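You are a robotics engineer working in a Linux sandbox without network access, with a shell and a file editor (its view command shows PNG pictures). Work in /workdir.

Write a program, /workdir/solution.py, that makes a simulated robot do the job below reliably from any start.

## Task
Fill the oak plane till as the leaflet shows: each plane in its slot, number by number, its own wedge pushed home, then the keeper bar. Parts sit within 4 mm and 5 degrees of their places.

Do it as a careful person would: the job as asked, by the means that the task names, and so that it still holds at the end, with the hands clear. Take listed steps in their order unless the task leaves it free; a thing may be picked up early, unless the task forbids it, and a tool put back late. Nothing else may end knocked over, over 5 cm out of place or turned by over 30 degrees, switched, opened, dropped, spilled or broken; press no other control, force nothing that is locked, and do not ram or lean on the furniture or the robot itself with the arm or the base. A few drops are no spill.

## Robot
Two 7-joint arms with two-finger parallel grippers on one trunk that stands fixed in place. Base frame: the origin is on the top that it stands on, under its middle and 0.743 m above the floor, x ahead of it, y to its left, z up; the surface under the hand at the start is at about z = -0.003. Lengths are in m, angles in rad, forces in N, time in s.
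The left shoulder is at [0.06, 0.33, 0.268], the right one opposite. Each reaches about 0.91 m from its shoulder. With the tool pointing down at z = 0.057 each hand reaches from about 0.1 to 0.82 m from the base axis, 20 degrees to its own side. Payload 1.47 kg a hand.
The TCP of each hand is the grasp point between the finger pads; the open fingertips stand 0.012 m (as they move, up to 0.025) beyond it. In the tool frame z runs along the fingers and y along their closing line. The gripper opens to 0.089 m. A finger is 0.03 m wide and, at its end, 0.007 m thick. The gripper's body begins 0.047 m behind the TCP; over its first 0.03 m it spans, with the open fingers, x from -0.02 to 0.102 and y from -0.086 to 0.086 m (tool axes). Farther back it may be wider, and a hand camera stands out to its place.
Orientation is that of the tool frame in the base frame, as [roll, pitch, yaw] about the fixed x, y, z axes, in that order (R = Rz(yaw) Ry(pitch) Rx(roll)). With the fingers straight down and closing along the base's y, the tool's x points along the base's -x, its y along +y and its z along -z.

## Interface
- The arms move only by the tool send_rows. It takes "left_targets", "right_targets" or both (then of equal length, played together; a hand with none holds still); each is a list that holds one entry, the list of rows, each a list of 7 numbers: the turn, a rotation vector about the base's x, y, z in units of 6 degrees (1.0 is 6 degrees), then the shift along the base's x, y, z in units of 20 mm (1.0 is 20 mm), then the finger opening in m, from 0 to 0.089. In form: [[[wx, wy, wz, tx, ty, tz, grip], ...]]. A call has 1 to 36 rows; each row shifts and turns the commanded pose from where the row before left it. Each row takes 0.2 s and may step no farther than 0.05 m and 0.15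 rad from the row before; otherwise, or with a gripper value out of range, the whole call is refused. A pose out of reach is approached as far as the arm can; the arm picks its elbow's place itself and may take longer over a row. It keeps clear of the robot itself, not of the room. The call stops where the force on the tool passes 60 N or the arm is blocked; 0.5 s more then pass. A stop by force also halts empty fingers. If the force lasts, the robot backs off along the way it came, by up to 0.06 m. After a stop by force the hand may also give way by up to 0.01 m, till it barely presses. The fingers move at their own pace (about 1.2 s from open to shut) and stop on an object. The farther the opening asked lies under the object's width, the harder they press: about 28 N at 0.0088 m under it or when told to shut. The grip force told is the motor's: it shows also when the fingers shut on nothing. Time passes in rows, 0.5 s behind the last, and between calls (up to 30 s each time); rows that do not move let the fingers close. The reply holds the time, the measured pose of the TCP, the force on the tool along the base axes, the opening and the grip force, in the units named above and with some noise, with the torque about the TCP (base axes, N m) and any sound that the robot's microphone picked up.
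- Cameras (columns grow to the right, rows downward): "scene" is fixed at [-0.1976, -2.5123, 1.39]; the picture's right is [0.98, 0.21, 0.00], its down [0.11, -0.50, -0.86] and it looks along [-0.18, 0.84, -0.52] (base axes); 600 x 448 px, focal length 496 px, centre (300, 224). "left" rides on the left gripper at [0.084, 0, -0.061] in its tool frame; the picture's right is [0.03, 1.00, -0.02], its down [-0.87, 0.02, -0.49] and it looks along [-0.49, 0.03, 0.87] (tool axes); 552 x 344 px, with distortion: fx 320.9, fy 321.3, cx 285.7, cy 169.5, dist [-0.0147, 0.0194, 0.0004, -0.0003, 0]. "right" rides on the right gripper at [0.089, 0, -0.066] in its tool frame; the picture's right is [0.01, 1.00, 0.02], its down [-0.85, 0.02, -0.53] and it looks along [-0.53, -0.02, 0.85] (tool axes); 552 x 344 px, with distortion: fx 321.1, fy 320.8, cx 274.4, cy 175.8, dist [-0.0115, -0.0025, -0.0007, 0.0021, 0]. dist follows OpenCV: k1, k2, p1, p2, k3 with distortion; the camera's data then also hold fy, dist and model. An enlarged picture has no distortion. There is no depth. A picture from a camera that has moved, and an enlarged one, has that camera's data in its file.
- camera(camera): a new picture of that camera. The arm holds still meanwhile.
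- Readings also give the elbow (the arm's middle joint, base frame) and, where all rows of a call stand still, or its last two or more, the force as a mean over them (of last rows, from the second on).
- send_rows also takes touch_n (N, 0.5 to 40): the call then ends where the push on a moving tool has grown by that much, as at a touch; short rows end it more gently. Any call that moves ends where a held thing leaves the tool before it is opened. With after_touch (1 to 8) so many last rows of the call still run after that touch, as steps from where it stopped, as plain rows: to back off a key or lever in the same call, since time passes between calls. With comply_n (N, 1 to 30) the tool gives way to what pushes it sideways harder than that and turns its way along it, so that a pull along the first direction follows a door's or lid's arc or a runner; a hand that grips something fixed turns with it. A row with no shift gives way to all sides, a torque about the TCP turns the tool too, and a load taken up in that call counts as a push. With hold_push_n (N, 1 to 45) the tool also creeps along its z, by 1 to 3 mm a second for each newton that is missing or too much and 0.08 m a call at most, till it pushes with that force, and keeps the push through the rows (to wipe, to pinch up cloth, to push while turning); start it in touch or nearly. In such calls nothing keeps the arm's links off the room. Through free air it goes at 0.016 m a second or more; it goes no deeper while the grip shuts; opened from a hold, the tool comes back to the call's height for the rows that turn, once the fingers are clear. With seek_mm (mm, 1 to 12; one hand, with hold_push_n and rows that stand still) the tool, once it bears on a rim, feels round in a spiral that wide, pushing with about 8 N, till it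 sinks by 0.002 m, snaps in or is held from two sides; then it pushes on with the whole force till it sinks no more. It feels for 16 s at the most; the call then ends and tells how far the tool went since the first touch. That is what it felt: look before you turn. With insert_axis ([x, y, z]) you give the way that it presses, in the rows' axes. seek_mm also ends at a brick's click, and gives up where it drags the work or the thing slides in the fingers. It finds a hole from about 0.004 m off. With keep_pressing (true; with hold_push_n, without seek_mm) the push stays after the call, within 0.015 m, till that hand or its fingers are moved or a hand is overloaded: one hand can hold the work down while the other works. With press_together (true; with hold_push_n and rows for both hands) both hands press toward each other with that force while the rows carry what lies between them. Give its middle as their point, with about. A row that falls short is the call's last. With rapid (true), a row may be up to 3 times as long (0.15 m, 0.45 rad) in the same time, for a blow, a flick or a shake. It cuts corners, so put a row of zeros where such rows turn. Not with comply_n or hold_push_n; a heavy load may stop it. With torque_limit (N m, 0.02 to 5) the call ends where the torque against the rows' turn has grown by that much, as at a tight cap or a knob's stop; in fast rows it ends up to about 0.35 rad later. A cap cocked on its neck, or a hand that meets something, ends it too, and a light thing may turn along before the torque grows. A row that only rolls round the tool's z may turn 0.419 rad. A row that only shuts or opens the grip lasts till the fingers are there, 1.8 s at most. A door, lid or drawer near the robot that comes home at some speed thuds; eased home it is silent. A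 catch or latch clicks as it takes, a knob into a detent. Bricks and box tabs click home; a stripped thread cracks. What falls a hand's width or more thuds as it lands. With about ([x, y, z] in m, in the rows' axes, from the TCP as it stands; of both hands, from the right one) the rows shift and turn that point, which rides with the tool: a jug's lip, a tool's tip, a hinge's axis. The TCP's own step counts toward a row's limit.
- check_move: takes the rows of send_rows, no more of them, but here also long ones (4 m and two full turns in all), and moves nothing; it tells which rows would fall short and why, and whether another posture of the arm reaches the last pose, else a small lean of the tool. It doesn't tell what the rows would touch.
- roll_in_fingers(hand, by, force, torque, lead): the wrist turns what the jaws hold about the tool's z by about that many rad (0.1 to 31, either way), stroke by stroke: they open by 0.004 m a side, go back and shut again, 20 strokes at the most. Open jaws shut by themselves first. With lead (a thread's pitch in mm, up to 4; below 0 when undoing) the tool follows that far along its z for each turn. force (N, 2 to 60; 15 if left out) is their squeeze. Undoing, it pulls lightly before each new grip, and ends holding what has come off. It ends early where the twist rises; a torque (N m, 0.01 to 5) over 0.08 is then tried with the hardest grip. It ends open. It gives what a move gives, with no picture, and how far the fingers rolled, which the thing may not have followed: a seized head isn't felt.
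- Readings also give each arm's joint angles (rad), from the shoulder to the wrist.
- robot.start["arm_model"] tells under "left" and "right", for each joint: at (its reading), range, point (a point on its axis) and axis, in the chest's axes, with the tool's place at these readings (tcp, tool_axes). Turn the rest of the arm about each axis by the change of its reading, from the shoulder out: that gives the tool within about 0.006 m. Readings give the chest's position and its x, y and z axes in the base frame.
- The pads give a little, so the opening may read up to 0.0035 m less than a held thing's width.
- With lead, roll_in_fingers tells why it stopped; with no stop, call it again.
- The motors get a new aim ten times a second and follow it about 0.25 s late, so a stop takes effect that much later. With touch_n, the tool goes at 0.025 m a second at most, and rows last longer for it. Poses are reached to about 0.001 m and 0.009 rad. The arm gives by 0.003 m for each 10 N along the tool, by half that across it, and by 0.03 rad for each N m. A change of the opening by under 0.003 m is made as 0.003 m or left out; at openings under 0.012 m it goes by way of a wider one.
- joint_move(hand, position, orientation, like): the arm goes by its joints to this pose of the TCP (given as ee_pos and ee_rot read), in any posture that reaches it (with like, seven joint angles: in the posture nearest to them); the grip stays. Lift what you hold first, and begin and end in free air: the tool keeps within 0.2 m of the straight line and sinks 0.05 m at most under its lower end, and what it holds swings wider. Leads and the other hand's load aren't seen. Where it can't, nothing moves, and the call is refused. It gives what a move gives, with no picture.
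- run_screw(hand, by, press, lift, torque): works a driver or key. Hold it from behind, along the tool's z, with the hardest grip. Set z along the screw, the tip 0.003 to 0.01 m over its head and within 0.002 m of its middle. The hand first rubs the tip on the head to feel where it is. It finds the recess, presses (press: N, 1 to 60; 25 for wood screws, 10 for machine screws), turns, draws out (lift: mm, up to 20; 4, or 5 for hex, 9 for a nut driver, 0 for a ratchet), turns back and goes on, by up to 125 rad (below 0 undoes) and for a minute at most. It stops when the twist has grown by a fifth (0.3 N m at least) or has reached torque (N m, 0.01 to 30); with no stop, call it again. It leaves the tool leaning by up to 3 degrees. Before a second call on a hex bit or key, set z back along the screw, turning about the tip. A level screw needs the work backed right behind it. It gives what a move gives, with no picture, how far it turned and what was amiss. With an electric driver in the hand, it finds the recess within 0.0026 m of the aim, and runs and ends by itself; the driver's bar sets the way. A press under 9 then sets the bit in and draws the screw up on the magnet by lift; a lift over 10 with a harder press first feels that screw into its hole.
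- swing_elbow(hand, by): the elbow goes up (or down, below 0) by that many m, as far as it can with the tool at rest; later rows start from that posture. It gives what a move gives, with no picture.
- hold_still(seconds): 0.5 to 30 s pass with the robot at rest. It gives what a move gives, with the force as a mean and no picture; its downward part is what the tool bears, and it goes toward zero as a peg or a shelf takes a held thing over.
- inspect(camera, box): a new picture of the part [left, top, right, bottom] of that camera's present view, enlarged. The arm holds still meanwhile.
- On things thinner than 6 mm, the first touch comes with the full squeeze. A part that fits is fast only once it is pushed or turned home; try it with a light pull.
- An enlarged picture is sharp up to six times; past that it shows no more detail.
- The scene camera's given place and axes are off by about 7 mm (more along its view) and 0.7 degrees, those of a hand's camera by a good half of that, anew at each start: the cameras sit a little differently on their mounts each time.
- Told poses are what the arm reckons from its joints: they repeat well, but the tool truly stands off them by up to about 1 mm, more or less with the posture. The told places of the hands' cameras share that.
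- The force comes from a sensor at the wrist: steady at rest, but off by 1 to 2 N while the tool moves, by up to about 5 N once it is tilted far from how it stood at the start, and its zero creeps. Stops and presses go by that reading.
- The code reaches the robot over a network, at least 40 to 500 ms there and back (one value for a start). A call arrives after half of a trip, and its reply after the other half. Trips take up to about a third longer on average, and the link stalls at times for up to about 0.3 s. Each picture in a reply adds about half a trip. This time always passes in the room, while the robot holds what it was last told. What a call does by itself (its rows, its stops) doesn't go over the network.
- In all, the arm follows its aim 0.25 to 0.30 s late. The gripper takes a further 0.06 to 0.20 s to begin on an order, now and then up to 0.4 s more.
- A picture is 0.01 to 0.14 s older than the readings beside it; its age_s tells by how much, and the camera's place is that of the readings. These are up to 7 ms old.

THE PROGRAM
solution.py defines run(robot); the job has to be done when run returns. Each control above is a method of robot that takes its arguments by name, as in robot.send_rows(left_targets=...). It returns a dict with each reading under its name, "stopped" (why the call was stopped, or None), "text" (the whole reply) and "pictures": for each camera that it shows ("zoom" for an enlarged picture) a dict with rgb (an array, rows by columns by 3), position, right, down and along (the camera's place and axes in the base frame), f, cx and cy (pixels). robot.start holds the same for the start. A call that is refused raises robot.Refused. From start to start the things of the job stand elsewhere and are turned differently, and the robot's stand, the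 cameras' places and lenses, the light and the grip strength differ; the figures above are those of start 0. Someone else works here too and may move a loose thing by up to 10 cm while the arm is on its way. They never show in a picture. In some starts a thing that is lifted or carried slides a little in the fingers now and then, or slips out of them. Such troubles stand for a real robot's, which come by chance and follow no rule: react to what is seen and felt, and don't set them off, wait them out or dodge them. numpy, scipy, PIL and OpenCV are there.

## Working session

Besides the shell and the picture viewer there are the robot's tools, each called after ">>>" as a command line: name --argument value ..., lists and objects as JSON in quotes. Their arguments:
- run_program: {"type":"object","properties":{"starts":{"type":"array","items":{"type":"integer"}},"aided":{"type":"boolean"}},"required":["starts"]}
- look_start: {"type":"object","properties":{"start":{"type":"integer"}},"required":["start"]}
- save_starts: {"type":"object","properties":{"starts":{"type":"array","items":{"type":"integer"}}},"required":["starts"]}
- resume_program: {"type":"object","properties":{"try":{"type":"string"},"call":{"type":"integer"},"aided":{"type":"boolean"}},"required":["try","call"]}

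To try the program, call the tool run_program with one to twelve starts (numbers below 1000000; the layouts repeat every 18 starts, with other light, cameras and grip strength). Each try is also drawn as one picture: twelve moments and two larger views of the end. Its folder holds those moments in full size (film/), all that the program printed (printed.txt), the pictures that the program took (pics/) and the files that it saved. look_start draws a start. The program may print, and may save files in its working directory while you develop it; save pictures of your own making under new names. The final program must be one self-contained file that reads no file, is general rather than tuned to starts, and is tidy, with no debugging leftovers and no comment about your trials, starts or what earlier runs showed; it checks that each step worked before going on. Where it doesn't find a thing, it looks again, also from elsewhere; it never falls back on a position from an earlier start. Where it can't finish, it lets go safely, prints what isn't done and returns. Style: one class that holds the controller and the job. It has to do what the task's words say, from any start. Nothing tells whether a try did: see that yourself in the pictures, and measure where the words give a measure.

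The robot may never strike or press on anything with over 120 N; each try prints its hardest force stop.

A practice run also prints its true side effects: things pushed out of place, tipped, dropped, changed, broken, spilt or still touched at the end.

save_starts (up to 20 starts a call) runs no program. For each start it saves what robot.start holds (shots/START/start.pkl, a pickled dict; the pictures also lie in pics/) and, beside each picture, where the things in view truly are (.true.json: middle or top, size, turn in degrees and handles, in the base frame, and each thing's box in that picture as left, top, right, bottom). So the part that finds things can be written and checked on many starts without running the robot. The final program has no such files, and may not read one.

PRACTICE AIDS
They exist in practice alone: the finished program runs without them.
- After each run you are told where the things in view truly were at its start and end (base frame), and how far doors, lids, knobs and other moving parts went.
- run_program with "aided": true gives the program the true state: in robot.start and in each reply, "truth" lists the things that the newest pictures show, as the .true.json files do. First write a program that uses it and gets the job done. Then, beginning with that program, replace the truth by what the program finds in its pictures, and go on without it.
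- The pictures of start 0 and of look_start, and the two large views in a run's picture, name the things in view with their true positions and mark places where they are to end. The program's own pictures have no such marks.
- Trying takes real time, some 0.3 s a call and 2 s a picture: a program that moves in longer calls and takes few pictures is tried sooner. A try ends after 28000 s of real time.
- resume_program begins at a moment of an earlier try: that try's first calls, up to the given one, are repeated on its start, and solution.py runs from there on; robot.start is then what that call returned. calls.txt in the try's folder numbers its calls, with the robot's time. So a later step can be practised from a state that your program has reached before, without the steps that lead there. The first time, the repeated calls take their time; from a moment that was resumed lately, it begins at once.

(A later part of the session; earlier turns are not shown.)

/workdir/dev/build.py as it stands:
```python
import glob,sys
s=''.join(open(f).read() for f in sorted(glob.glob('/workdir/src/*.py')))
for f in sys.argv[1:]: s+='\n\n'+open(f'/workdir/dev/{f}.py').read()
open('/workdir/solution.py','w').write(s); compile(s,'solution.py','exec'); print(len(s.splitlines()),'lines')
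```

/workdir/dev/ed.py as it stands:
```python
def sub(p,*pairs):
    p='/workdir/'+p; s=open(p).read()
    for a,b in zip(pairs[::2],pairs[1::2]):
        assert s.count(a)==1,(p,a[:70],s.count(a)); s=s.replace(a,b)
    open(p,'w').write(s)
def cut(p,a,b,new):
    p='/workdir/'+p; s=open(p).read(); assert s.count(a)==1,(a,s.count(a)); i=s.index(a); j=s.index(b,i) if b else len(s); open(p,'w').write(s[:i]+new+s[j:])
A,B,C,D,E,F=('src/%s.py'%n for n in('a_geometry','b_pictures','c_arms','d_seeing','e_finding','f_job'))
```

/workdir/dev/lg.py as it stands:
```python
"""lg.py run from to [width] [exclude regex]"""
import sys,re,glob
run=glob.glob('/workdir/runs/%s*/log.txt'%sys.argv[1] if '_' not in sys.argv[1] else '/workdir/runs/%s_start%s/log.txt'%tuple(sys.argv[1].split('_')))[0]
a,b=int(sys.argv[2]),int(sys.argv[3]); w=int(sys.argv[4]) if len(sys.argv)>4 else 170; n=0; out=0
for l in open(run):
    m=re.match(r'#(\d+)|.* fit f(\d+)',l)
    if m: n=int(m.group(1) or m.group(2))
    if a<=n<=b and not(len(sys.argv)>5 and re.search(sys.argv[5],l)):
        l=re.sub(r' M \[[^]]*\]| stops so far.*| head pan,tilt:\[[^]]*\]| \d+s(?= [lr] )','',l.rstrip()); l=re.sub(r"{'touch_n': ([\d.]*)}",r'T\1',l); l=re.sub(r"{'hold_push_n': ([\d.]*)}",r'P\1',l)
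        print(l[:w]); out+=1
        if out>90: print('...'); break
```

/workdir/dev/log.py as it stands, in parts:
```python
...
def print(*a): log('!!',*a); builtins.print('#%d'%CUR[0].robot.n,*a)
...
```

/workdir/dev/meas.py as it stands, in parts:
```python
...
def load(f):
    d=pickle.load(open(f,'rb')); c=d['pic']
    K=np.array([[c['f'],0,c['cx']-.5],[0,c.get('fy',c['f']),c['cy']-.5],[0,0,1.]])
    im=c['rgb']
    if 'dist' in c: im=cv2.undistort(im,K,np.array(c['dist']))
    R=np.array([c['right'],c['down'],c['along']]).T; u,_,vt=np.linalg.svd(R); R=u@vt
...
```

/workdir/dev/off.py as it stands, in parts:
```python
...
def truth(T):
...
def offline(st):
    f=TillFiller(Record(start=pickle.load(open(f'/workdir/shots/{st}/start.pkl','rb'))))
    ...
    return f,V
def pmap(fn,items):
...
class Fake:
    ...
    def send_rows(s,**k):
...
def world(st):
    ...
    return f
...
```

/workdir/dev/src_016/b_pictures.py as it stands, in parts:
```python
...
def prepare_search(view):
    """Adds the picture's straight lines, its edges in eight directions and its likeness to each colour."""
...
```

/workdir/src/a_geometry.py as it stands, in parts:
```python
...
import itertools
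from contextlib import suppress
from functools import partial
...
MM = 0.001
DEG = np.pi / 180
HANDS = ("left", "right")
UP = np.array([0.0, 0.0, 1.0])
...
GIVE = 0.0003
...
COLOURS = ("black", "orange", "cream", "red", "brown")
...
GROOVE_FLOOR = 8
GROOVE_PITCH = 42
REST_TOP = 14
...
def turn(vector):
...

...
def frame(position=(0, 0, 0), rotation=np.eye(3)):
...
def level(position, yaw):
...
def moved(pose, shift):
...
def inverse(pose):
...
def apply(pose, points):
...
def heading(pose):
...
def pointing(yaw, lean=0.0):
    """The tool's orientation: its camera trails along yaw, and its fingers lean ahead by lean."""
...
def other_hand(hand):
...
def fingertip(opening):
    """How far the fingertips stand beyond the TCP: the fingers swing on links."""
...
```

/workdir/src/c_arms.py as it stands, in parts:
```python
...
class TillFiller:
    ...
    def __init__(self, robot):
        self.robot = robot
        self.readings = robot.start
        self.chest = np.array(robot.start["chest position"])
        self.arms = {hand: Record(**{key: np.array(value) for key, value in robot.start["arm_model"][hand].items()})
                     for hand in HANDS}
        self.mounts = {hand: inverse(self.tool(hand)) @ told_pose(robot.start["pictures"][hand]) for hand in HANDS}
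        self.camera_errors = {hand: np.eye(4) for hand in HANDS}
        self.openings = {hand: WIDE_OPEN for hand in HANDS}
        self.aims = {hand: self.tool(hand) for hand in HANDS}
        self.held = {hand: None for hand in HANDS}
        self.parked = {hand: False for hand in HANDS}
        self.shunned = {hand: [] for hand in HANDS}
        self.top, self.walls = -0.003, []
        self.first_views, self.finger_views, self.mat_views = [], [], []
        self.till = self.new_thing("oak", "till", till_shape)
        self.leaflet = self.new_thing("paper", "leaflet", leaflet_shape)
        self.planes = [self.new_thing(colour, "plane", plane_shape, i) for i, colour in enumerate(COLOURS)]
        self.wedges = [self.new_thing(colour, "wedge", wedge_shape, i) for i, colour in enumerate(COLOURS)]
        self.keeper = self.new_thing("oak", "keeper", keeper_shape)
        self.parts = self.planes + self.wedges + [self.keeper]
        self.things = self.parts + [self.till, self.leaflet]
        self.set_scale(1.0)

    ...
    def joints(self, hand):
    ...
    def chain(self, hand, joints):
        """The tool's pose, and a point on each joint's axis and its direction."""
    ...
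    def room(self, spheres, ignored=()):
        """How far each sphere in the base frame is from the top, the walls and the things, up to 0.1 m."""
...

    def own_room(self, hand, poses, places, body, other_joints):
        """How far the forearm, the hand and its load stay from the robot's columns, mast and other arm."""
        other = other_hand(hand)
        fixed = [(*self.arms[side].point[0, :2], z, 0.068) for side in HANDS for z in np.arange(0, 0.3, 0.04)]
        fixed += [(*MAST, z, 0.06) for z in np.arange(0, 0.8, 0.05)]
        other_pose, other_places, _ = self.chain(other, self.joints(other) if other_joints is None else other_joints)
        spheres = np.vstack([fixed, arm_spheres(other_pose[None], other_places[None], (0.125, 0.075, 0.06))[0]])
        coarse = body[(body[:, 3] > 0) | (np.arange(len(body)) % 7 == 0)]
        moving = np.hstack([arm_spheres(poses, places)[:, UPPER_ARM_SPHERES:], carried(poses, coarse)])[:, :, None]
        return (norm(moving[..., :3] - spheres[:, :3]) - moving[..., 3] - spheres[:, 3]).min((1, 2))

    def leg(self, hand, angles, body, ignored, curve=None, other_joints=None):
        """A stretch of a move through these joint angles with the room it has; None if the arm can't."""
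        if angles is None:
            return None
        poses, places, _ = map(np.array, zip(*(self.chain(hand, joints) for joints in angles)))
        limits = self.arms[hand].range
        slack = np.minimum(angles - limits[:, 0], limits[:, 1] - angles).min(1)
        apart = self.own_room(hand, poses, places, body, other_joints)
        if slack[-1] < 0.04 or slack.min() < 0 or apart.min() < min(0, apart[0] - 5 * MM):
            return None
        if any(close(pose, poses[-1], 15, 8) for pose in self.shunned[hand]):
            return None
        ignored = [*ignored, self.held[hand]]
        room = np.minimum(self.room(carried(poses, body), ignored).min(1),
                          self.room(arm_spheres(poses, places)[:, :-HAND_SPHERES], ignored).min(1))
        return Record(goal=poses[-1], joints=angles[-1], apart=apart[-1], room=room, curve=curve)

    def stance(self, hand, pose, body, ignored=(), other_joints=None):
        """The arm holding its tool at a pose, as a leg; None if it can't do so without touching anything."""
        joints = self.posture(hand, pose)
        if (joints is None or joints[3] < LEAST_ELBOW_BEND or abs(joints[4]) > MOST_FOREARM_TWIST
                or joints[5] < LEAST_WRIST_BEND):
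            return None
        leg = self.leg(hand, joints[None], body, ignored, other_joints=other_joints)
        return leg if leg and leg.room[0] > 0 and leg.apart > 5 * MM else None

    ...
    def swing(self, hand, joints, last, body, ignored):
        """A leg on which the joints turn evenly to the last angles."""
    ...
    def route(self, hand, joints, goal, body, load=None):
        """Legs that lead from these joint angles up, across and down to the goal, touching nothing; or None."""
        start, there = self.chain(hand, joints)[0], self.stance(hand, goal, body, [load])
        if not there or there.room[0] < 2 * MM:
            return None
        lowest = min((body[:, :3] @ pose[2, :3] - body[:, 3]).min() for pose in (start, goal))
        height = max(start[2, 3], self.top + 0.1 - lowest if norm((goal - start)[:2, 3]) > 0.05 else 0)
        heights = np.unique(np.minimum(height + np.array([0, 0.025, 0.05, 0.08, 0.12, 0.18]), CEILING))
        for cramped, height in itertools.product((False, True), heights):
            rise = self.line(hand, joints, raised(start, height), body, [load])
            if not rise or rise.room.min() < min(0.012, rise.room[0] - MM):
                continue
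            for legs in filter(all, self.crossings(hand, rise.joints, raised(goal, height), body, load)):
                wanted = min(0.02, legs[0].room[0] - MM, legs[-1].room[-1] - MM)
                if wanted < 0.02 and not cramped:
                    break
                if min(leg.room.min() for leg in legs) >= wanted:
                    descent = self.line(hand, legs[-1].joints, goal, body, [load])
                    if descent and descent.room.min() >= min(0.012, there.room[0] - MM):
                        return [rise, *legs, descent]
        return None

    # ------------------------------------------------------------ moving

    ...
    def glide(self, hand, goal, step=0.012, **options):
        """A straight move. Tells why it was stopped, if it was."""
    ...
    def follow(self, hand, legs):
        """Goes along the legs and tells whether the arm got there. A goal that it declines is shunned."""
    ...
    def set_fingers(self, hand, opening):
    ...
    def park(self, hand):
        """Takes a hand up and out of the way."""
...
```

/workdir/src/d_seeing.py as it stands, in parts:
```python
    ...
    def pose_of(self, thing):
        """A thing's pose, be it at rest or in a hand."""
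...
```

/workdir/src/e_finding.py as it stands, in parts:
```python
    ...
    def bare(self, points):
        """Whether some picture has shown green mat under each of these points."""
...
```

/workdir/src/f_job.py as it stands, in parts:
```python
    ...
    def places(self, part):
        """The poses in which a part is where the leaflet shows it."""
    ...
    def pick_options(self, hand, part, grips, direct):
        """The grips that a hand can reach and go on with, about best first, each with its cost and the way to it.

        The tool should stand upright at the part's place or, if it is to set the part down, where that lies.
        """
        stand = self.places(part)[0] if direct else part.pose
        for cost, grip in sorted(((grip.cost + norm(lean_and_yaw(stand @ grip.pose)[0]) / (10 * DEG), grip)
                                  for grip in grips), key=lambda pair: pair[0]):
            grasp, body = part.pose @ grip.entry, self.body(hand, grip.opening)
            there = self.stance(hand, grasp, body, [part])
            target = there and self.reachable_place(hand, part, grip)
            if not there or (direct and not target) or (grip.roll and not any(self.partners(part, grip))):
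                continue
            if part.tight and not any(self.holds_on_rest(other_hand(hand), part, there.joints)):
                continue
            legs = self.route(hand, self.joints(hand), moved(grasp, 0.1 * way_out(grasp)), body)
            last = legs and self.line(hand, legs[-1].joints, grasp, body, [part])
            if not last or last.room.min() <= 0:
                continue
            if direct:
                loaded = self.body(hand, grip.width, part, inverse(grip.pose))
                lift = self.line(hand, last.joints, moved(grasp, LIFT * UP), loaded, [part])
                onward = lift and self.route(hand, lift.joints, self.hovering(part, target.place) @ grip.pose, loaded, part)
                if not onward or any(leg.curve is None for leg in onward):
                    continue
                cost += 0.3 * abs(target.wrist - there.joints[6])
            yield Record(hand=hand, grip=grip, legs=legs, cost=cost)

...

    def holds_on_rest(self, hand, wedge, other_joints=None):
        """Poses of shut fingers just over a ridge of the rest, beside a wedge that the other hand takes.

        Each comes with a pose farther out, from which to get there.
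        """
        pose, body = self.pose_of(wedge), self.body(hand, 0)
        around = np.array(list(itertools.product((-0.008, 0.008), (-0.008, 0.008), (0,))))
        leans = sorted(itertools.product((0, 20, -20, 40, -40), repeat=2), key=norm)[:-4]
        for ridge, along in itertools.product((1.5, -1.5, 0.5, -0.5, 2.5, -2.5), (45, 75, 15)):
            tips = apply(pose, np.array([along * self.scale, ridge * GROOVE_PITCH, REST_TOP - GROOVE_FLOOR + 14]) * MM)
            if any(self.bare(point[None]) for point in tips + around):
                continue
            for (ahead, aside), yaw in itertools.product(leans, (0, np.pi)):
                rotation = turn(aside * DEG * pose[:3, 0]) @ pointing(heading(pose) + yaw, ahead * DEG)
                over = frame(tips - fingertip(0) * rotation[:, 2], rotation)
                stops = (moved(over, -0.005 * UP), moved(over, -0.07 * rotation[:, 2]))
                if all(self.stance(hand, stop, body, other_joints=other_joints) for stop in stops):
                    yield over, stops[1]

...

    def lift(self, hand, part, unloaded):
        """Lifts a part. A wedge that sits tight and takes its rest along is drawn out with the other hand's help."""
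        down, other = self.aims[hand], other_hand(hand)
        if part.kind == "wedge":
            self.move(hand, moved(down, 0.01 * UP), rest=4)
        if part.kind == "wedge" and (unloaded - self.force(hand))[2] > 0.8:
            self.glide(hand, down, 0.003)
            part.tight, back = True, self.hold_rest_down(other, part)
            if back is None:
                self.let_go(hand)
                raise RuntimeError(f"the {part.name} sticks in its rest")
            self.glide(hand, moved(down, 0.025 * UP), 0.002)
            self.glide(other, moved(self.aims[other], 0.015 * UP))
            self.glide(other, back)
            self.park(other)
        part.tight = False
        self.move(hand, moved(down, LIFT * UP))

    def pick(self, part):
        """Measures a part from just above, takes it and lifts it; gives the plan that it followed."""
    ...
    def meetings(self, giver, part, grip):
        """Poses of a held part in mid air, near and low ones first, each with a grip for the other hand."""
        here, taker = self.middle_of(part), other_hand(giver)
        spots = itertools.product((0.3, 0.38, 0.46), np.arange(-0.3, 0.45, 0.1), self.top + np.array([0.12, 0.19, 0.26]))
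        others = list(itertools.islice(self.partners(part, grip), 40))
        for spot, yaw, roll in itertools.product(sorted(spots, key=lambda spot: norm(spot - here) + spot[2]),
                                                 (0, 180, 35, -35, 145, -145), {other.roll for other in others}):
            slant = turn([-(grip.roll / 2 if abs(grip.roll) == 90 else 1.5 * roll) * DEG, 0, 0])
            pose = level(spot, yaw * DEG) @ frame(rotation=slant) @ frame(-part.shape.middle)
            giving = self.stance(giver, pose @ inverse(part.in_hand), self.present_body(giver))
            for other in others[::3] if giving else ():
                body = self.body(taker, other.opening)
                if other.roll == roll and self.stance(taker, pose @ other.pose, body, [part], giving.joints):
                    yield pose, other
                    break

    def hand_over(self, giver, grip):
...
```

```bash
cd /workdir/dev; cat > e40.py <<'EOF'
from ed import *
sub(A,"from contextlib import suppress","from contextlib import contextmanager, suppress")
sub(C,"def own_room(self, hand, poses, places, body, other_joints):","def own_room(self, hand, poses, places, body):",
"self.chain(other, self.joints(other) if other_joints is None else other_joints)","self.chain(other, self.supposed.get(other, self.joints(other)))",
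"def leg(self, hand, angles, body, ignored, curve=None, other_joints=None):","def leg(self, hand, angles, body, ignored, curve=None):",
"self.own_room(hand, poses, places, body, other_joints)","self.own_room(hand, poses, places, body)",
"def stance(self, hand, pose, body, ignored=(), other_joints=None):","def stance(self, hand, pose, body, ignored=()):",
"self.leg(hand, joints[None], body, ignored, other_joints=other_joints)","self.leg(hand, joints[None], body, ignored)",
"""        self.shunned = {hand: [] for hand in HANDS}
""","""        self.shunned = {hand: [] for hand in HANDS}
        self.supposed = {}
""",
"""    def own_room(self""",'''    @contextmanager
    def supposing(self, hand, joints):
        """Lets the other arm's moves be planned as if this one stood at these joint angles."""
        self.supposed = {hand: joints}
        try:
            yield
        finally:
            self.supposed = {}

    def own_room(self''',
'''        """Legs that lead from these joint angles up, across and down to the goal, touching nothing; or None."""''',
'''        """Legs that lead from these joint angles to the goal, if possible up, across and down; or None."""''',
"""                        return [rise, *legs, descent]
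        return None
""","""                        return [rise, *legs, descent]
        direct = None if load else self.swing(hand, joints, there.joints, body, [])
        return [direct] if direct and direct.room.min() > 0.025 else None
""")
cut(F,"    def holds_on_rest(","    def lift(",'''    def holds_on_rest(self, hand, wedge):
        """Poses of shut fingers just over a ridge of the rest, beside a wedge that the other hand takes.

        Each comes with the legs that lead to a pose farther out along the fingers.
        """
        pose, body = self.pose_of(wedge), self.body(hand, 0)
        around = np.array(list(itertools.product((-0.008, 0.008), (-0.008, 0.008), (0,))))
        for ridge, along in itertools.product((1.5, -1.5, 2.5, -2.5, 3.5, -3.5, 0.5, -0.5), (45, 75, 15)):
            tips = apply(pose, np.array([along * self.scale, ridge * GROOVE_PITCH, REST_TOP - GROOVE_FLOOR + 14]) * MM)
            if any(self.bare(point[None]) for point in tips + around):
                continue
            for aside, ahead, yaw in itertools.product((15, 0, 25, 35), (0, 20, -20, 35, -35), (0, 180, 90, -90)):
                lean = turn(-np.sign(ridge) * aside * DEG * pose[:3, 0]) @ turn(ahead * DEG * pose[:3, 1])
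                rotation = lean @ pointing(heading(pose) + yaw * DEG)
                over = frame(tips - fingertip(0) * rotation[:, 2], rotation)
                if self.stance(hand, moved(over, -0.005 * UP), body):
                    legs = self.route(hand, self.joints(hand), moved(over, -0.07 * rotation[:, 2]), body)
                    if legs:
                        yield over, legs

    def hold_rest_down(self, hand, wedge):
        """Presses shut fingers on the wedge rest; gives the pose to go back to, or None if they can't get there."""
        self.set_fingers(hand, 0)
        for over, legs in itertools.islice(self.holds_on_rest(hand, wedge), 4):
            if self.follow(hand, legs):
                if not self.glide(hand, over, touch_n=6) and self.glide(hand, moved(over, -0.02 * UP), 0.002, touch_n=5):
                    self.glide(hand, moved(self.aims[hand], -15 * GIVE * UP), 0.002)
                    return legs[-1].goal
                self.glide(hand, legs[-1].goal)
        return None

''')
sub(F,"""            if part.tight and not any(self.holds_on_rest(other_hand(hand), part, there.joints)):
                continue
""","""            with self.supposing(hand, there.joints):
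                if part.tight and not any(self.holds_on_rest(other_hand(hand), part)):
                    continue
""",
"""            for other in others[::3] if giving else ():
                body = self.body(taker, other.opening)
                if other.roll == roll and self.stance(taker, pose @ other.pose, body, [part], giving.joints):
                    yield pose, other
                    break
""","""            if giving:
                with self.supposing(giver, giving.joints):
                    taking = next((other for other in others[::3] if other.roll == roll and self.stance(
                        taker, pose @ other.pose, self.body(taker, other.opening), [part])), None)
                if taking:
                    yield pose, taking
""")
EOF
python3 e40.py
cat > t23.py <<'EOF'
from off import *
def one(st):
  out=[]; V=offline(st)[1]; views=[prepare_search(V[n]) for n in('r0','r1','r2','r3','l0','l1')]
  for idx in (7,8,9):
    f=world(st); f.mat_views=views
    f.measure=lambda *a:None; f.shoot=lambda *a:None
    for p in f.parts[:idx]: p.pose=f.places(p)[0]; p.done=True
    part=f.parts[idx]; f.robot.width=part.shape.size[1]; part.tight=True; t=time.time()
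    if part.pose[2,3]-f.top<.004: continue
    f.lift=lambda h,*a:None
    try: plan=f.pick(part)
    except RuntimeError as e: out.append('NOPLAN %s'%part.near[:2]); continue
    o=other_hand(plan.hand); f.robot.width=0; f.set_fingers(o,0); r='NOROUTE'
    for k,(over,legs) in enumerate(itertools.islice(f.holds_on_rest(o,part),12)):
        if f.follow(o,legs):
            r='%d %s %s'%(len(legs),(apply(inverse(part.pose)@over,[0,0,fingertip(0)])[:2]*1e3).round(),over[:2,2].round(1))
            try: f.park(o)
            except RuntimeError: r+=' NOPARK'
            break
    out.append('%s%s %s %.0fs'%(plan.hand[0],plan.grip.what[1::2],r,time.time()-t))
  return '%d '%st+' | '.join(out)
print(*pmap(one,eval(sys.argv[1])),sep='\n')
EOF
time python3 t23.py "range(18)"
```

```text
0 l(10, 3) 3 [73. 63.] [-0.6 -0.1] 2s | l(20, 3) 3 [ 44. -63.] [-0.4  0.2] 1s
1 l(30, 3) 3 [43. 63.] [-0.3  0. ] 2s | l(10, 3) 3 [43. 63.] [-0.6 -0.1] 1s | r(50, 3) 1 [ 43. -63.] [0.  0.3] 1s
2 r(-10, 0) 3 [42. 63.] [-0.6 -0.2] 1s | l(10, 3) 3 [70. 63.] [-0.6 -0.2] 1s | l(30, 3) 3 [ 42. -63.] [0.  0.3] 8s
3 l(10, 3) 3 [81. 63.] [-0.6  0. ] 2s | l(20, 3) 3 [ 48. -63.] [-0.3  0.3] 1s
4 r(40, 3) 3 [ 44. -63.] [ 0.4 -0.2] 1s | r(50, 3) 3 [ 44. -21.] [ 0.4 -0.2] 26s
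5 l(10, 3) 3 [81. 63.] [-0.6 -0. ] 2s | l(10, 3) 3 [ 49. -63.] [-0.6  0.2] 1s
6 r(-10, 0) 3 [44. 63.] [-0.5 -0.4] 1s | NOPLAN [ 0.26 -0.34] | l(-30, 3) 3 [ 44. -63.] [-0.2  0.5] 37s
7 l(10, 3) 3 [73. 63.] [-0.6 -0.1] 1s | l(20, 3) 3 [ 44. -63.] [-0.4  0.2] 1s
8 r(-20, 3) 3 [45. 63.] [-0.6 -0.3] 2s | r(-10, 0) 3 [75. 63.] [-0.4 -0.2] 12s
9 r(-10, 3) 3 [74. 63.] [-0.4 -0.2] 2s | r(-10, 0) 3 [74. 21.] [-0.6 -0.2] 27s | l(10, 3) 3 [ 44. -63.] [-0.6  0.2] 1s
10 l(20, 3) 3 [42. 63.] [-0.3 -0.2] 1s | l(20, 3) 3 [ 42. -63.] [-0.3  0.2] 1s
11 r(-10, 0) 3 [48. 63.] [-0.5 -0.3] 2s | r(-30, 3) 5 [16. 63.] [ 0.6 -0.2] 21s
12 r(50, 3) 3 [ 47. -63.] [0.  0.3] 1s | l(10, 3) 3 [47. 63.] [-0.6 -0.2] 1s | r(30, 3) 3 [47. 63.] [-0.  -0.3] 1s
13 l(0, 3) 3 [ 48. -63.] [-0.6  0.1] 48s | r(-40, 3) 1 [48. 63.] [ 0.6 -0.3] 35s
14 r(50, 3) 3 [ 44. -21.] [ 0.6 -0.3] 19s | r(0, 0) 1 [ 44. -63.] [ 0.3 -0.3] 4s | r(40, 3) 3 [ 44. -63.] [-0.  -0.3] 5s
15 r(-30, 3) 1 [16. 63.] [ 0.6 -0.3] 23s | l(10, 3) 3 [ 48. -63.] [-0.6  0.1] 1s
16 r(50, 3) 3 [48. 63.] [-0.3 -0.3] 1s | r(50, 3) 3 [ 48. -63.] [-0.1  0.2] 1s
17 r(-20, 3) 3 [47. 63.] [-0.6 -0.3] 3s | r(-40, 3) 3 [47. 63.] [ 0.5 -0.3] 42s | l(0, 3) 3 [ 47. -63.] [-0.5  0.3] 89s
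real	5m10.397s
user	8m18.382s
sys	0m2.035s
```

```bash
cd /workdir; python3 dev/build.py log resume; echo "018_start13 301 2" > dev/resume.txt; ls runs | tail -40
```

```text
2046 lines
009_start1
010_start1
011_start1
011_start10
011_start14
011_start2
012_start14
013_start14
014_start1
014_start2
014_start4
014_start7
015_start1
015_start4
016_start0
016_start1
016_start2
016_start3
017_start10
017_start4
017_start5
017_start6
017_start7
017_start8
017_start9
018_start11
018_start12
018_start13
018_start14
018_start15
018_start16
018_start17
019_start12
020_start12
021_start12
022_start12
023_start13
024_start18
025_start12
026_start13
```

>>> resume_program --try "018_start13" --call 301 --aided true

```text
start 13: the program ran to its end; ended at 1046 s after 135 calls; force stops 0; side effects: none; picture: runs/027_start13/film.png
truly, at the start (base frame, m): black plane middle [0.366, 0.308, 0.03], turned 173.0 degrees; black wedge middle [0.305, -0.343, 0.014], turned -173.0 degrees; orange plane middle [0.283, 0.202, 0.03], turned 170.0 degrees; orange wedge middle [0.291, -0.221, 0.014], turned -173.0 degrees; cream plane middle [0.329, 0.5, 0.03], turned -132.0 degrees; cream wedge middle [0.42, -0.358, 0.005], turned 81.0 degrees; red plane middle [0.361, 0.379, 0.03], turned -173.0 degrees; red wedge middle [0.295, -0.262, 0.014], turned -173.0 degrees; brown plane middle [0.384, 0.255, 0.03], turned 173.0 degrees; brown wedge middle [0.3, -0.302, 0.014], turned -173.0 degrees; keeper bar middle [0.402, -0.525, 0.001], turned -164.0 degrees; leaflet middle [0.612, -0.004, 0.126], turned -97.0 degrees; oak plane till middle [0.335, -0.014, 0.053], turned -95.0 degrees
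truly, at the end (base frame, m): black plane middle [0.349, 0.102, 0.052], turned 175.0 degrees; black wedge middle [0.336, 0.103, 0.093], turned 175.0 degrees; orange plane middle [0.345, 0.055, 0.052], turned 175.0 degrees; orange wedge middle [0.333, 0.056, 0.093], turned 175.0 degrees; cream plane middle [0.34, 0.002, 0.052], turned 175.0 degrees; cream wedge middle [0.328, 0.003, 0.094], turned 175.0 degrees; red plane middle [0.336, -0.056, 0.052], turned 175.0 degrees; red wedge middle [0.324, -0.054, 0.093], turned 175.0 degrees; brown plane middle [0.33, -0.119, 0.052], turned 175.0 degrees; brown wedge middle [0.519, 0.254, 0.014], turned 173.0 degrees; keeper bar middle [0.402, -0.525, 0.001], turned -164.0 degrees
#315 Trouble: the brown wedge sticks in its rest.
#332 Trouble: the brown wedge sticks in its rest.
#357 Trouble: the left arm didn't get there: it fell short.
#361 Trouble: the brown wedge slipped out of the left hand.
#396 Trouble: the brown wedge sticks in its rest.
#413 Trouble: the brown wedge sticks in its rest.
#430 Trouble: the brown wedge sticks in its rest.
#436 Trouble: there was no room to hold the brown wedge.
missing ['brown wedge'] calls 436
```

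```bash
cd /workdir; python3 dev/lg.py 027 310 400 190 "set_fingers|swing" | cut -c1-190 | head -120
```

```text
#311 r lift<pick 5 [254.6 -307.5 48.5] [-179.9 10.1 6.6] F [0.5,-0.3,-2.0] g 15.1 28
 TRUE brown wedge [0.3,-0.302,0.024] -173.0 0 [0.012,0.037] by [0. 0. 10.]
 MOVED wedge rest [0.297,-0.303,0.011] -83.0 0 [0.003,0.018] by [-1. -1. 11.]
#312 r lift<pick 4 [254.5 -307.6 38.7] [-179.8 10. 6.6] F [0.7,0.1,-1.1] g 15.1 28
 TRUE brown wedge [0.3,-0.302,0.014] -173.0 0 [0.002,0.027] by [0. 0. -10.]
 MOVED wedge rest [0.297,-0.303,0.001] -83.0 0 [-0.007,0.008] by [0. 0. -10.]
#315 r let_go<lift 5 [255.2 -307.7 98.5] [-179.9 10. 6.6] F [0.4,-0.3,-0.1] g 22.3 0
!! Trouble: the brown wedge sticks in its rest.
#317 l let_go<empty_hands 5 [270.4 429.5 539.9] [-180. 0. 79.8] F [-0.2,0.0,0.4] g 7.9 0
== brown wedge 1 #317
#319 r go<park 3 [254.9 -307.6 119.5] [-179.9 10. 6.6] F [0.4,-0.6,0.0] g 22.3 0
 grip right (22,-10,13,3,0) open 14 cost 3.0
#323 r pick<fetch 7 [273.7 -304.9 137.9] [179.8 10.1 6.5] F [0.0,-0.3,-0.3] g 29.3 0
 fit f0324_brown_wedge pick share 0.75 of 30 change [-0.5 -0.3 0. 0. -0. -0.1] ERR [-0.4 -0.5 -0.3] -0.4
#325 r close_on<pick 8 [273.2 -305.7 78.9] [179.8 10. 6.5] F [0.4,-0.7,0.4] g 29.3 0
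#326 r close_on<pick 4 T6 [273.6 -305.6 38.7] [179.8 10.1 6.5] F [0.4,-0.6,-0.2] g 29.3 0
#328 r lift<pick 5 [272.8 -305.8 48.9] [-179.7 10.1 6.6] F [0.5,-0.7,-1.8] g 15.1 28
 TRUE brown wedge [0.299,-0.302,0.024] -173.0 0 [0.012,0.037] by [-1. 0. 10.]
 MOVED wedge rest [0.297,-0.303,0.01] -83.0 0 [0.003,0.018] by [0. 0. 10.]
#329 r lift<pick 4 [273.5 -305.7 38.9] [-179.6 10. 6.6] F [0.9,-0.8,-1.5] g 15.1 27
 TRUE brown wedge [0.3,-0.302,0.014] -173.0 0 [0.002,0.027] by [1. 0. -10.]
 MOVED wedge rest [0.297,-0.303,0.0] -83.0 0 [-0.007,0.008] by [0. 0. -10.]
#332 r let_go<lift 5 [273.4 -305.6 99.2] [179.8 9.9 6.5] F [0.5,-0.5,0.2] g 22.3 0
!! Trouble: the brown wedge sticks in its rest.
#334 l let_go<empty_hands 5 [270.2 429.4 540. ] [179.9 0. 79.8] F [-0.3,0.0,0.1] g 7.9 0
== brown wedge 2 #334
#335 r go<park 3 [272.2 -305.9 118.9] [179.8 10. 6.5] F [0.5,-0.3,-0.1] g 22.3 0
 grip left (4,-20,13,3,0) open 14 cost 3.0
 fit f0340_brown_wedge pick share 0.85 of 37 change [1.1 0.5 -0.6 -0. 0. 0.2] ERR [0.6 0.1 -1.1] -0.2
#341 l close_on<pick 9 [258. -306.3 78.8] [180. 20.1 6.6] F [0.2,0.7,0.7] g 28.8 0
#342 l close_on<pick 4 T6 [258.3 -306.2 39.3] [180. 20.1 6.6] F [0.3,0.5,1.0] g 28.8 0
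#344 l lift<pick 5 [258.2 -306.5 49.4] [180. 20.2 7.1] F [0.0,0.6,-1.5] g 15.1 28
 TRUE brown wedge [0.3,-0.302,0.024] -173.0 0 [0.011,0.036] by [0. 0. 10.]
 MOVED wedge rest [0.297,-0.302,0.01] -83.0 0 [0.003,0.017] by [0. 0. 10.]
#345 l lift<pick 4 [258.2 -306.7 39.4] [180. 20.1 7.1] F [0.2,-0.4,0.5] g 15.1 28
 TRUE brown wedge [0.3,-0.302,0.014] -173.0 0 [0.002,0.026] by [0. 0. -10.]
 MOVED wedge rest [0.297,-0.302,0.0] -83.0 0 [-0.007,0.008] by [0. 0. -10.]
#348 r hold_rest_down<lift 8 [361. -390.9 91.2] [144.9 24.9 -83.4] F [0.6,-1.2,0.0] g 0.0 21
#349 r hold_rest_down<lift 6 T6 [318. -371. 38.8] [144.9 24.9 -83.4] F [0.4,-1.4,0.4] g 0.0 20
#350 r hold_rest_down<lift 10 T5 [318.8 -371.9 34.3] [145. 24.8 -83.4] F [0.9,-1.6,1.0] g 0.0 20 STOP row 5 : touch
#351 r hold_rest_down<lift 3 [318.8 -371.7 34.1] [144.6 24.8 -83.5] F [-1.8,-0.8,13.6] g 0.0 20
#352 l lift<pick 13 [261.5 -304.5 56.1] [-179.4 19.6 7.6] F [5.7,-5.7,-11.7] g 15.6 28
 TRUE brown wedge [0.303,-0.301,0.03] -176.0 9 [0.016,0.043] by [3. 1. 16.]
 MOVED wedge rest [0.3,-0.299,0.016] -86.0 9 [-0.007,0.039] by [3. 3. 16.]
#353 r lift<pick 2 [318.7 -371.1 44.8] [145. 24.8 -83.3] F [0.6,-1.5,-0.1] g 0.0 19
 TRUE brown wedge [0.299,-0.304,0.036] -177.0 10 [0.02,0.052] by [-4. -3. 6.]
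 MOVED wedge rest [0.296,-0.302,0.023] -87.0 10 [-0.003,0.048] by [-4. -3. 7.]
#354 r lift<pick 6 [361. -390.7 89.6] [145. 25.3 -83.3] F [0.5,-1.2,-0.1] g 0.0 19
#355 r go<park 3 [361. -390.9 118.9] [145.1 25.3 -83.3] F [0.6,-1.3,0.3] g 0.0 20
#357 l lift<pick 2 [254.5 -307.7 86.3] [179.9 20.3 6.5] F [0.3,0.8,-1.5] g 15.6 28
 TRUE brown wedge [0.296,-0.306,0.058] -177.0 10 [0.042,0.074] by [-3. -2. 22.]
 MOVED wedge rest [0.292,-0.303,0.044] -88.0 9 [0.019,0.07] by [-3. -2. 22.]
!! Trouble: the left arm didn't get there: it fell short.
#358 l go<set_down 4 [254.4 -308.5 131.8] [179.9 20.3 6.6] F [0.5,0.4,-1.6] g 15.6 28
 TRUE brown wedge [0.295,-0.306,0.104] -177.0 10 [0.088,0.119] by [-1. 0. 46.]
 MOVED wedge rest [0.292,-0.304,0.09] -88.0 9 [0.065,0.115] by [0. -1. 46.]
 TRUE brown wedge [0.368,0.231,0.111] -137.0 15 [0.087,0.136] by [73. 537. 7.]
 MOVED wedge rest [0.369,0.229,0.097] -49.0 15 [0.061,0.134] by [77. 533. 7.]
 TRUE brown wedge [0.378,0.215,0.108] -162.0 15 [0.084,0.132] by [10. -16. -3.]
 MOVED wedge rest [0.378,0.212,0.094] -74.0 15 [0.057,0.131] by [9. -17. -3.]
 TRUE brown wedge [0.519,0.253,0.014] 172.0 0 [0.002,0.027] by [141. 38. -94.]
 MOVED wedge rest [0.517,0.253,0.0] -98.0 0 [-0.007,0.008] by [139. 41. -94.]
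 MOVED paper leaflet [0.656,-0.02,0.126] -95.0 0 [-0.007,0.258] by [44. -16. 0.]
!! Trouble: the brown wedge slipped out of the left hand.
#363 l let_go<empty_hands 5 [539. 292.1 196. ] [179.9 19.5 28.7] F [-0.1,0.6,0.6] g 7.9 0
#365 r let_go<empty_hands 6 [269.9 -495.2 539.9] [180. 0.1 -80. ] F [0.3,-0.9,-0.2] g 7.9 0
== brown wedge 4 #367
#369 l go<aim_camera 5 [573. 353.3 219.3] [-179.8 -1.8 89.9] F [0.0,0.4,0.6] g 7.9 0
#373 l go<aim_camera 3 [539. 217.9 196.8] [-179.9 -41.6 70. ] F [-0.4,0.6,1.4] g 88.3 0
 find brown wedge 0.98 0.83 0.77 0.75 0.70 -> 0.98 (0.69 of 146; 0.64) [468. 260.2 1.2 0. 0. -7.9] ERR [0.6 0.1 -0.9] 0.1
 find brown wedge 0.99 0.99 0.92 0.92 0.90 -> 0.99 (0.70 of 159; 0.66) [468.6 259.9 2.1 -1. -0.8 -7.5] ERR [1.1 0.4 0.7] 0.5
 fallen 108s [519.6 253. 13.1 0. 0. -7.9] true [0.519,0.253,0.014] 172.0 0 [0.002,0.027]
#380 l go<aim_camera 3 [516.8 150.9 196.9] [179.9 -41.9 90.1] F [-0.7,0.8,0.9] g 88.3 0
 find brown wedge 0.99 0.85 0.85 0.79 0.77 -> 0.99 (0.67 of 161; 0.71) [467.4 260.4 1.2 0. 0. -7.9] ERR [0. 0.2 -1. ] 0.1
 find brown wedge 1.00 1.00 0.93 0.88 0.83 -> 1.00 (0.67 of 161; 0.71) [467.9 261.2 1.5 3.6 -0.7 -8.1] ERR [0.2 0.2 -0. ] -0.1
 fallen 144s [519.1 253.2 13. 0. 0. -7.9] true [0.519,0.253,0.014] 172.0 0 [0.002,0.027]
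 grip left (4,0,13,3,0) open 14 cost 2.0
#387 l pick<fetch 7 [471.6 260. 136.1] [179.8 0. -7.9] F [-0.3,0.1,0.7] g 28.8 0
 fit f0388_brown_wedge pick share 0.83 of 45 change [0.1 0.6 0. 0. 0. 0.2] ERR [0.1 0.8 -1. ] 0.3
#389 l close_on<pick 9 [471.5 260.2 76. ] [-179.8 0.1 -7.9] F [0.1,0.2,0.9] g 28.8 0
#390 l close_on<pick 4 T6 [471.5 260.2 35.9] [-179.8 0.1 -7.9] F [-0.2,0.4,1.0] g 28.8 0
#392 l lift<pick 5 [471.4 260.3 45.9] [-179.8 0.3 -7.9] F [-0.1,0.1,-1.3] g 15.1 28
 TRUE brown wedge [0.519,0.253,0.024] 172.0 0 [0.011,0.036] by [0. 0. 10.]
 MOVED wedge rest [0.516,0.254,0.01] -98.0 0 [0.002,0.018] by [-1. 0. 10.]
#393 l lift<pick 4 [471.6 260.5 36. ] [-179.9 0. -7.3] F [-1.0,-0.8,0.8] g 15.1 28
 TRUE brown wedge [0.52,0.254,0.014] 173.0 0 [0.002,0.027] by [1. 1. -10.]
 MOVED wedge rest [0.517,0.254,0.0] -97.0 0 [-0.007,0.008] by [1. 0. -10.]
#396 l let_go<lift 5 [471.1 260.5 96. ] [-180. -0.1 -7.5] F [-0.2,-0.1,0.9] g 22.3 0
!! Trouble: the brown wedge sticks in its rest.
#398 r let_go<empty_hands 6 [270. -494.9 539.9] [180. 0.1 -80. ] F [0.7,-0.7,-0.5] g 7.9 0
#400 l go<park 3 [471.1 260.6 116.5] [-180. -0.1 -7.5] F [0.0,0.1,0.5] g 22.3 0
...
```

View /workdir/runs/027_start13/film.png

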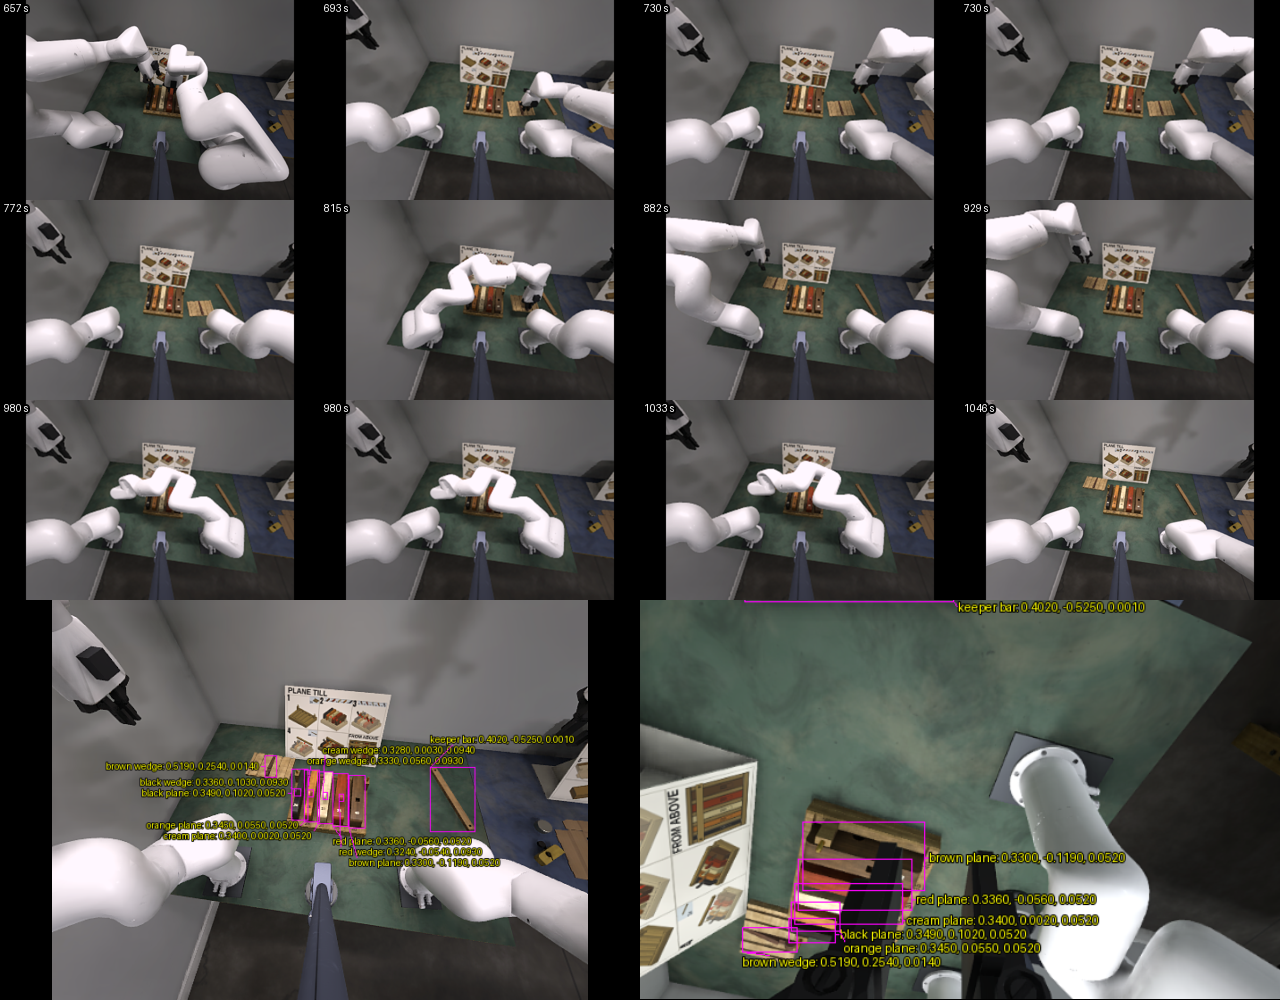

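```bash
cd /workdir/dev; cat raw.py; cat > t25.py <<'EOF'
from off import *
for st in range(18):
    T={}
    for p in sorted(glob.glob(f'/workdir/data/{st}/r4.pkl')): T.update(pickle.load(open(p,'rb'))['truth'])
    s,z0,P=truth(T); r=T['wedge rest']; R=level(r['centre'],r['yaw']*DEG)
    out=[]
    for c in COLOURS:
        l=apply(inverse(R),T[c+' wedge']['centre'])*1e3
        out.append('%s %s'%(c[:3],'g%.1f y%.0f z%.1f'%(l[0]/(r['size'][0]*1e3/5.2)+2,l[1],(T[c+' wedge']['foot_top_z'][0]-z0)*1e3) if abs(l[0])<110 and abs(l[1])<40 else '---------------'))
    print(st,'s %.3f'%s,np.array(r['size'])*1e3,np.array(r['centre'][:2]),r['yaw'],' | '.join(out))
EOF
python3 t25.py
```

```text
import numpy as np,cv2,re
from scipy.spatial.transform import Rotation
np.set_printoptions(precision=1,suppress=True,linewidth=220)
D=np.pi/180
def rv(v): return cv2.Rodrigues(np.asarray(v,float))[0]
class Raw:
    def __init__(s,r,h,yaw,colour,scale):
        s.r=r; s.h=h; s.o='left' if h=='right' else 'right'; s.last=r.start; s.R=rv([0,0,yaw*D])@rv([0,55*D,0]); s.p0=s.pos(); s.colour=colour; s.scale=scale; s.g=0
    def pos(s): return np.array(s.last[s.h+'_ee_pos'])
    def go(s,shifts,look=True,**k):
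        s.last=s.r.send_rows(**{s.h+'_targets':[[[0,0,0,*map(float,s.R@np.array(d,float)/20),s.g] for d in shifts]]},**k); L=s.last
        t=''
        if look:
            T={o['name']:o for o in s.r.camera(camera=s.o)['truth']}; w,p=T.get(s.colour+' wedge'),T.get(s.colour+' plane')
            if w and p: t='W %s tilt %s yaw %s | P %s %s'%((np.subtract(w['centre'],p['centre'])@s.R*1e3/s.scale)+[37.7,0,-12],w['tilt'],w['yaw'],p['centre'],p['tilt'])
        snd=re.findall(r'(?i)[^\n]*(?:sound|click|thud|heard)[^\n]*',L['text'])
        print((s.pos()-s.p0)@s.R*1e3,'F',np.array(L[s.h+'_contact_force'])@s.R,'M',np.array(L[s.h+'_wrist_torque'])@s.R,np.degrees(L[s.h+'_ee_rot']),t,'STOP' if L['stopped'] else '',*snd)
        return np.array(L[s.h+'_contact_force'])@s.R
0 s 0.978 [219. 112.  14.] [ 0.32 -0.19] -81.0 bla g-0.1 y3 z8.5 | ora g3.1 y2 z8.5 | cre --------------- | red g2.0 y2 z8.5 | bro g1.0 y3 z8.5
1 s 0.955 [203. 116.  15.] [ 0.33 -0.19] -98.0 bla g-0.2 y2 z8.7 | ora g3.1 y2 z8.7 | cre g2.0 y2 z8.7 | red g4.1 y2 z8.7 | bro g0.9 y2 z8.7
2 s 0.931 [213. 115.  14.] [ 0.3  -0.19] -91.0 bla --------------- | ora g-0.1 y2 z8.0 | cre g4.1 y3 z8.0 | red g2.0 y2 z8.0 | bro g0.9 y2 z8.0
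3 s 1.074 [215. 129.  13.] [ 0.33 -0.23] -92.0 bla g3.1 y2 z7.5 | ora g-0.1 y3 z7.5 | cre --------------- | red g2.0 y2 z7.5 | bro g0.9 y2 z7.5
4 s 0.969 [205. 129.  13.] [ 0.21 -0.1 ] -76.0 bla g3.1 y1 z7.6 | ora g-0.1 y2 z7.6 | cre g4.2 y1 z7.6 | red --------------- | bro g1.0 y2 z7.6
5 s 1.081 [201. 119.  13.] [ 0.33 -0.27] -87.0 bla g3.1 y3 z7.4 | ora --------------- | cre --------------- | red g2.0 y3 z8.4 | bro g0.9 y3 z7.4
6 s 0.969 [189. 112.  13.] [ 0.25 -0.35] -71.0 bla g3.1 y2 z7.6 | ora g-0.1 y2 z7.6 | cre g4.1 y2 z7.6 | red g2.0 y2 z7.6 | bro g0.9 y2 z7.6
7 s 0.969 [196. 129.  14.] [ 0.32 -0.2 ] -80.0 bla g3.1 y3 z7.9 | ora --------------- | cre --------------- | red g2.0 y3 z7.9 | bro g0.9 y3 z7.9
8 s 0.995 [211. 116.  14.] [ 0.28 -0.25] -92.0 bla g3.1 y2 z9.0 | ora g-0.1 y3 z9.0 | cre g4.1 y2 z9.0 | red g2.0 y2 z9.0 | bro ---------------
9 s 0.987 [197. 127.  15.] [ 0.3  -0.24] -92.0 bla g3.1 y2 z8.3 | ora g-0.1 y3 z8.3 | cre g4.1 y2 z8.3 | red g2.0 y2 z8.3 | bro g0.9 y3 z8.3
10 s 0.927 [192. 117.  15.] [ 0.35 -0.26] -91.0 bla g3.1 y2 z8.5 | ora g-0.1 y2 z8.5 | cre --------------- | red g2.0 y2 z8.5 | bro g0.9 y2 z8.5
11 s 1.064 [209. 112.  13.] [ 0.29 -0.25] -78.0 bla g3.1 y2 z7.3 | ora g-0.2 y2 z7.3 | cre g4.2 y3 z7.3 | red g2.0 y2 z7.3 | bro ---------------
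12 s 1.037 [219. 122.  14.] [ 0.34 -0.15] -91.0 bla g3.1 y3 z8.2 | ora g-0.1 y2 z8.2 | cre g0.9 y2 z8.2 | red g4.1 y3 z8.2 | bro g2.0 y2 z8.2
13 s 1.076 [198. 129.  14.] [ 0.3 -0.3] -83.0 bla g3.1 y2 z7.9 | ora g-0.2 y3 z7.9 | cre --------------- | red g0.9 y2 z7.9 | bro g2.0 y2 z7.9
14 s 0.969 [217. 130.  14.] [ 0.33 -0.24] -95.0 bla --------------- | ora g-0.1 y3 z8.1 | cre g0.9 y3 z8.1 | red g4.1 y3 z8.1 | bro g2.0 y3 z8.1
15 s 1.060 [202. 119.  14.] [ 0.32 -0.27] -81.0 bla g3.0 y2 z8.3 | ora g-0.2 y3 z8.3 | cre --------------- | red g2.0 y2 z8.3 | bro g0.9 y3 z8.3
16 s 1.060 [207. 125.  15.] [ 0.28 -0.05] -75.0 bla --------------- | ora g-0.1 y3 z8.3 | cre --------------- | red g2.0 y2 z8.3 | bro g0.9 y2 z8.3
17 s 1.037 [214. 119.  14.] [ 0.26 -0.27] -96.0 bla --------------- | ora g-0.1 y2 z8.7 | cre g4.1 y2 z8.7 | red g2.0 y2 z8.7 | bro g0.9 y2 z8.7
```

>>> save_starts --starts '[31,23]'

```text
shots/31: start.pkl, pics/000_scene.true.json, pics/000_right.true.json, pics/000_left.true.json
shots/23: start.pkl, pics/000_scene.true.json, pics/000_right.true.json, pics/000_left.true.json
```

```bash
cd /workdir; python3 - <<'EOF'
import json
for a in (13,31,5,23):
    T={}
    for c in ('right','left'):
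        d=json.load(open(f'shots/{a}/pics/000_{c}.true.json'))
        for o in (d if isinstance(d,list) else d.get('things',d)): T[o['name']]=o
    print(a,[(n,T[n]['centre'],T[n]['size']) for n in('wedge rest','oak plane till','brown wedge','red wedge') if n in T])
EOF
python3 dev/lg.py 017_5 0 2000 170 "set_fingers|swing" | grep -n -A14 "== red wedge 0" | cut -c1-170
```

```text
13 [('oak plane till', [0.335, -0.014, 0.053], [0.299, 0.248, 0.12]), ('brown wedge', [0.3, -0.302, 0.014], [0.128, 0.015, 0.025]), ('red wedge', [0.295, -0.262, 0.014], [0.128, 0.013, 0.025])]
31 [('oak plane till', [0.335, -0.014, 0.053], [0.299, 0.248, 0.12])]
5 [('wedge rest', [0.325, -0.268, 0.005], [0.201, 0.119, 0.013]), ('oak plane till', [0.309, 0.007, 0.059], [0.3, 0.249, 0.121]), ('brown wedge', [0.326, -0.227, 0.019], [0.129, 0.015, 0.025]), ('red wedge', [0.328, -0.268, 0.019], [0.129, 0.014, 0.025])]
23 [('oak plane till', [0.309, 0.006, 0.059], [0.3, 0.249, 0.121]), ('brown wedge', [0.326, -0.227, 0.019], [0.129, 0.015, 0.025]), ('red wedge', [0.328, -0.268, 0.019], [0.129, 0.014, 0.025])]
```

```bash
cd /workdir; cat > dev/raw2.py <<'EOF'
import numpy as np,cv2,re
from scipy.spatial.transform import Rotation
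np.set_printoptions(precision=1,suppress=True,linewidth=220)
class Raw:
    def __init__(s,r,colour): s.r=r; s.last=r.start; s.colour=colour; s.g={'left':0,'right':0}
    def go(s,h,shifts,turns=None,look='left',**k):
        turns=turns or [(0,0,0)]*len(shifts)
        L=s.last=s.r.send_rows(**{h+'_targets':[[[*map(float,np.array(w)/6),*map(float,np.array(d,float)/20),s.g[h]] for d,w in zip(shifts,turns)]]},**k)
        t=''
        if look:
            T={o['name']:o for o in s.r.camera(camera=look)['truth']}
            t=' '.join('%s %s y%s t%s %s'%(n[-4:],T[n]['centre'],T[n]['yaw'],T[n]['tilt'],T[n]['foot_top_z']) for n in (s.colour+' wedge','wedge rest') if n in T)
        print(re.sub(' +',' ',' '.join(map(str,[x for a in('left','right') for x in(a[0],np.array(L[a+'_ee_pos'])*1e3,np.array(L[a+'_contact_force']),'%.1f'%(L[a+'_gripper_width']*1e3))]+[t,'STOP' if L['stopped'] else '']))))
        return np.array(L[h+'_contact_force'])
EOF
cat dev/raw2.py - > solution.py <<'EOF'
def run(robot):
    s=Raw(robot,'brown'); Z=[(0,0,0)]*3
    for k in range(8):
        if s.go('right',[(0,0,-1.5)]*2+Z,look=None)[2]>42: break
    for k in range(7):
        s.go('left',[(0,0,1.5)]*2+Z*2)
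        if s.last['stopped']: break
EOF
```

```text
(no output)
```

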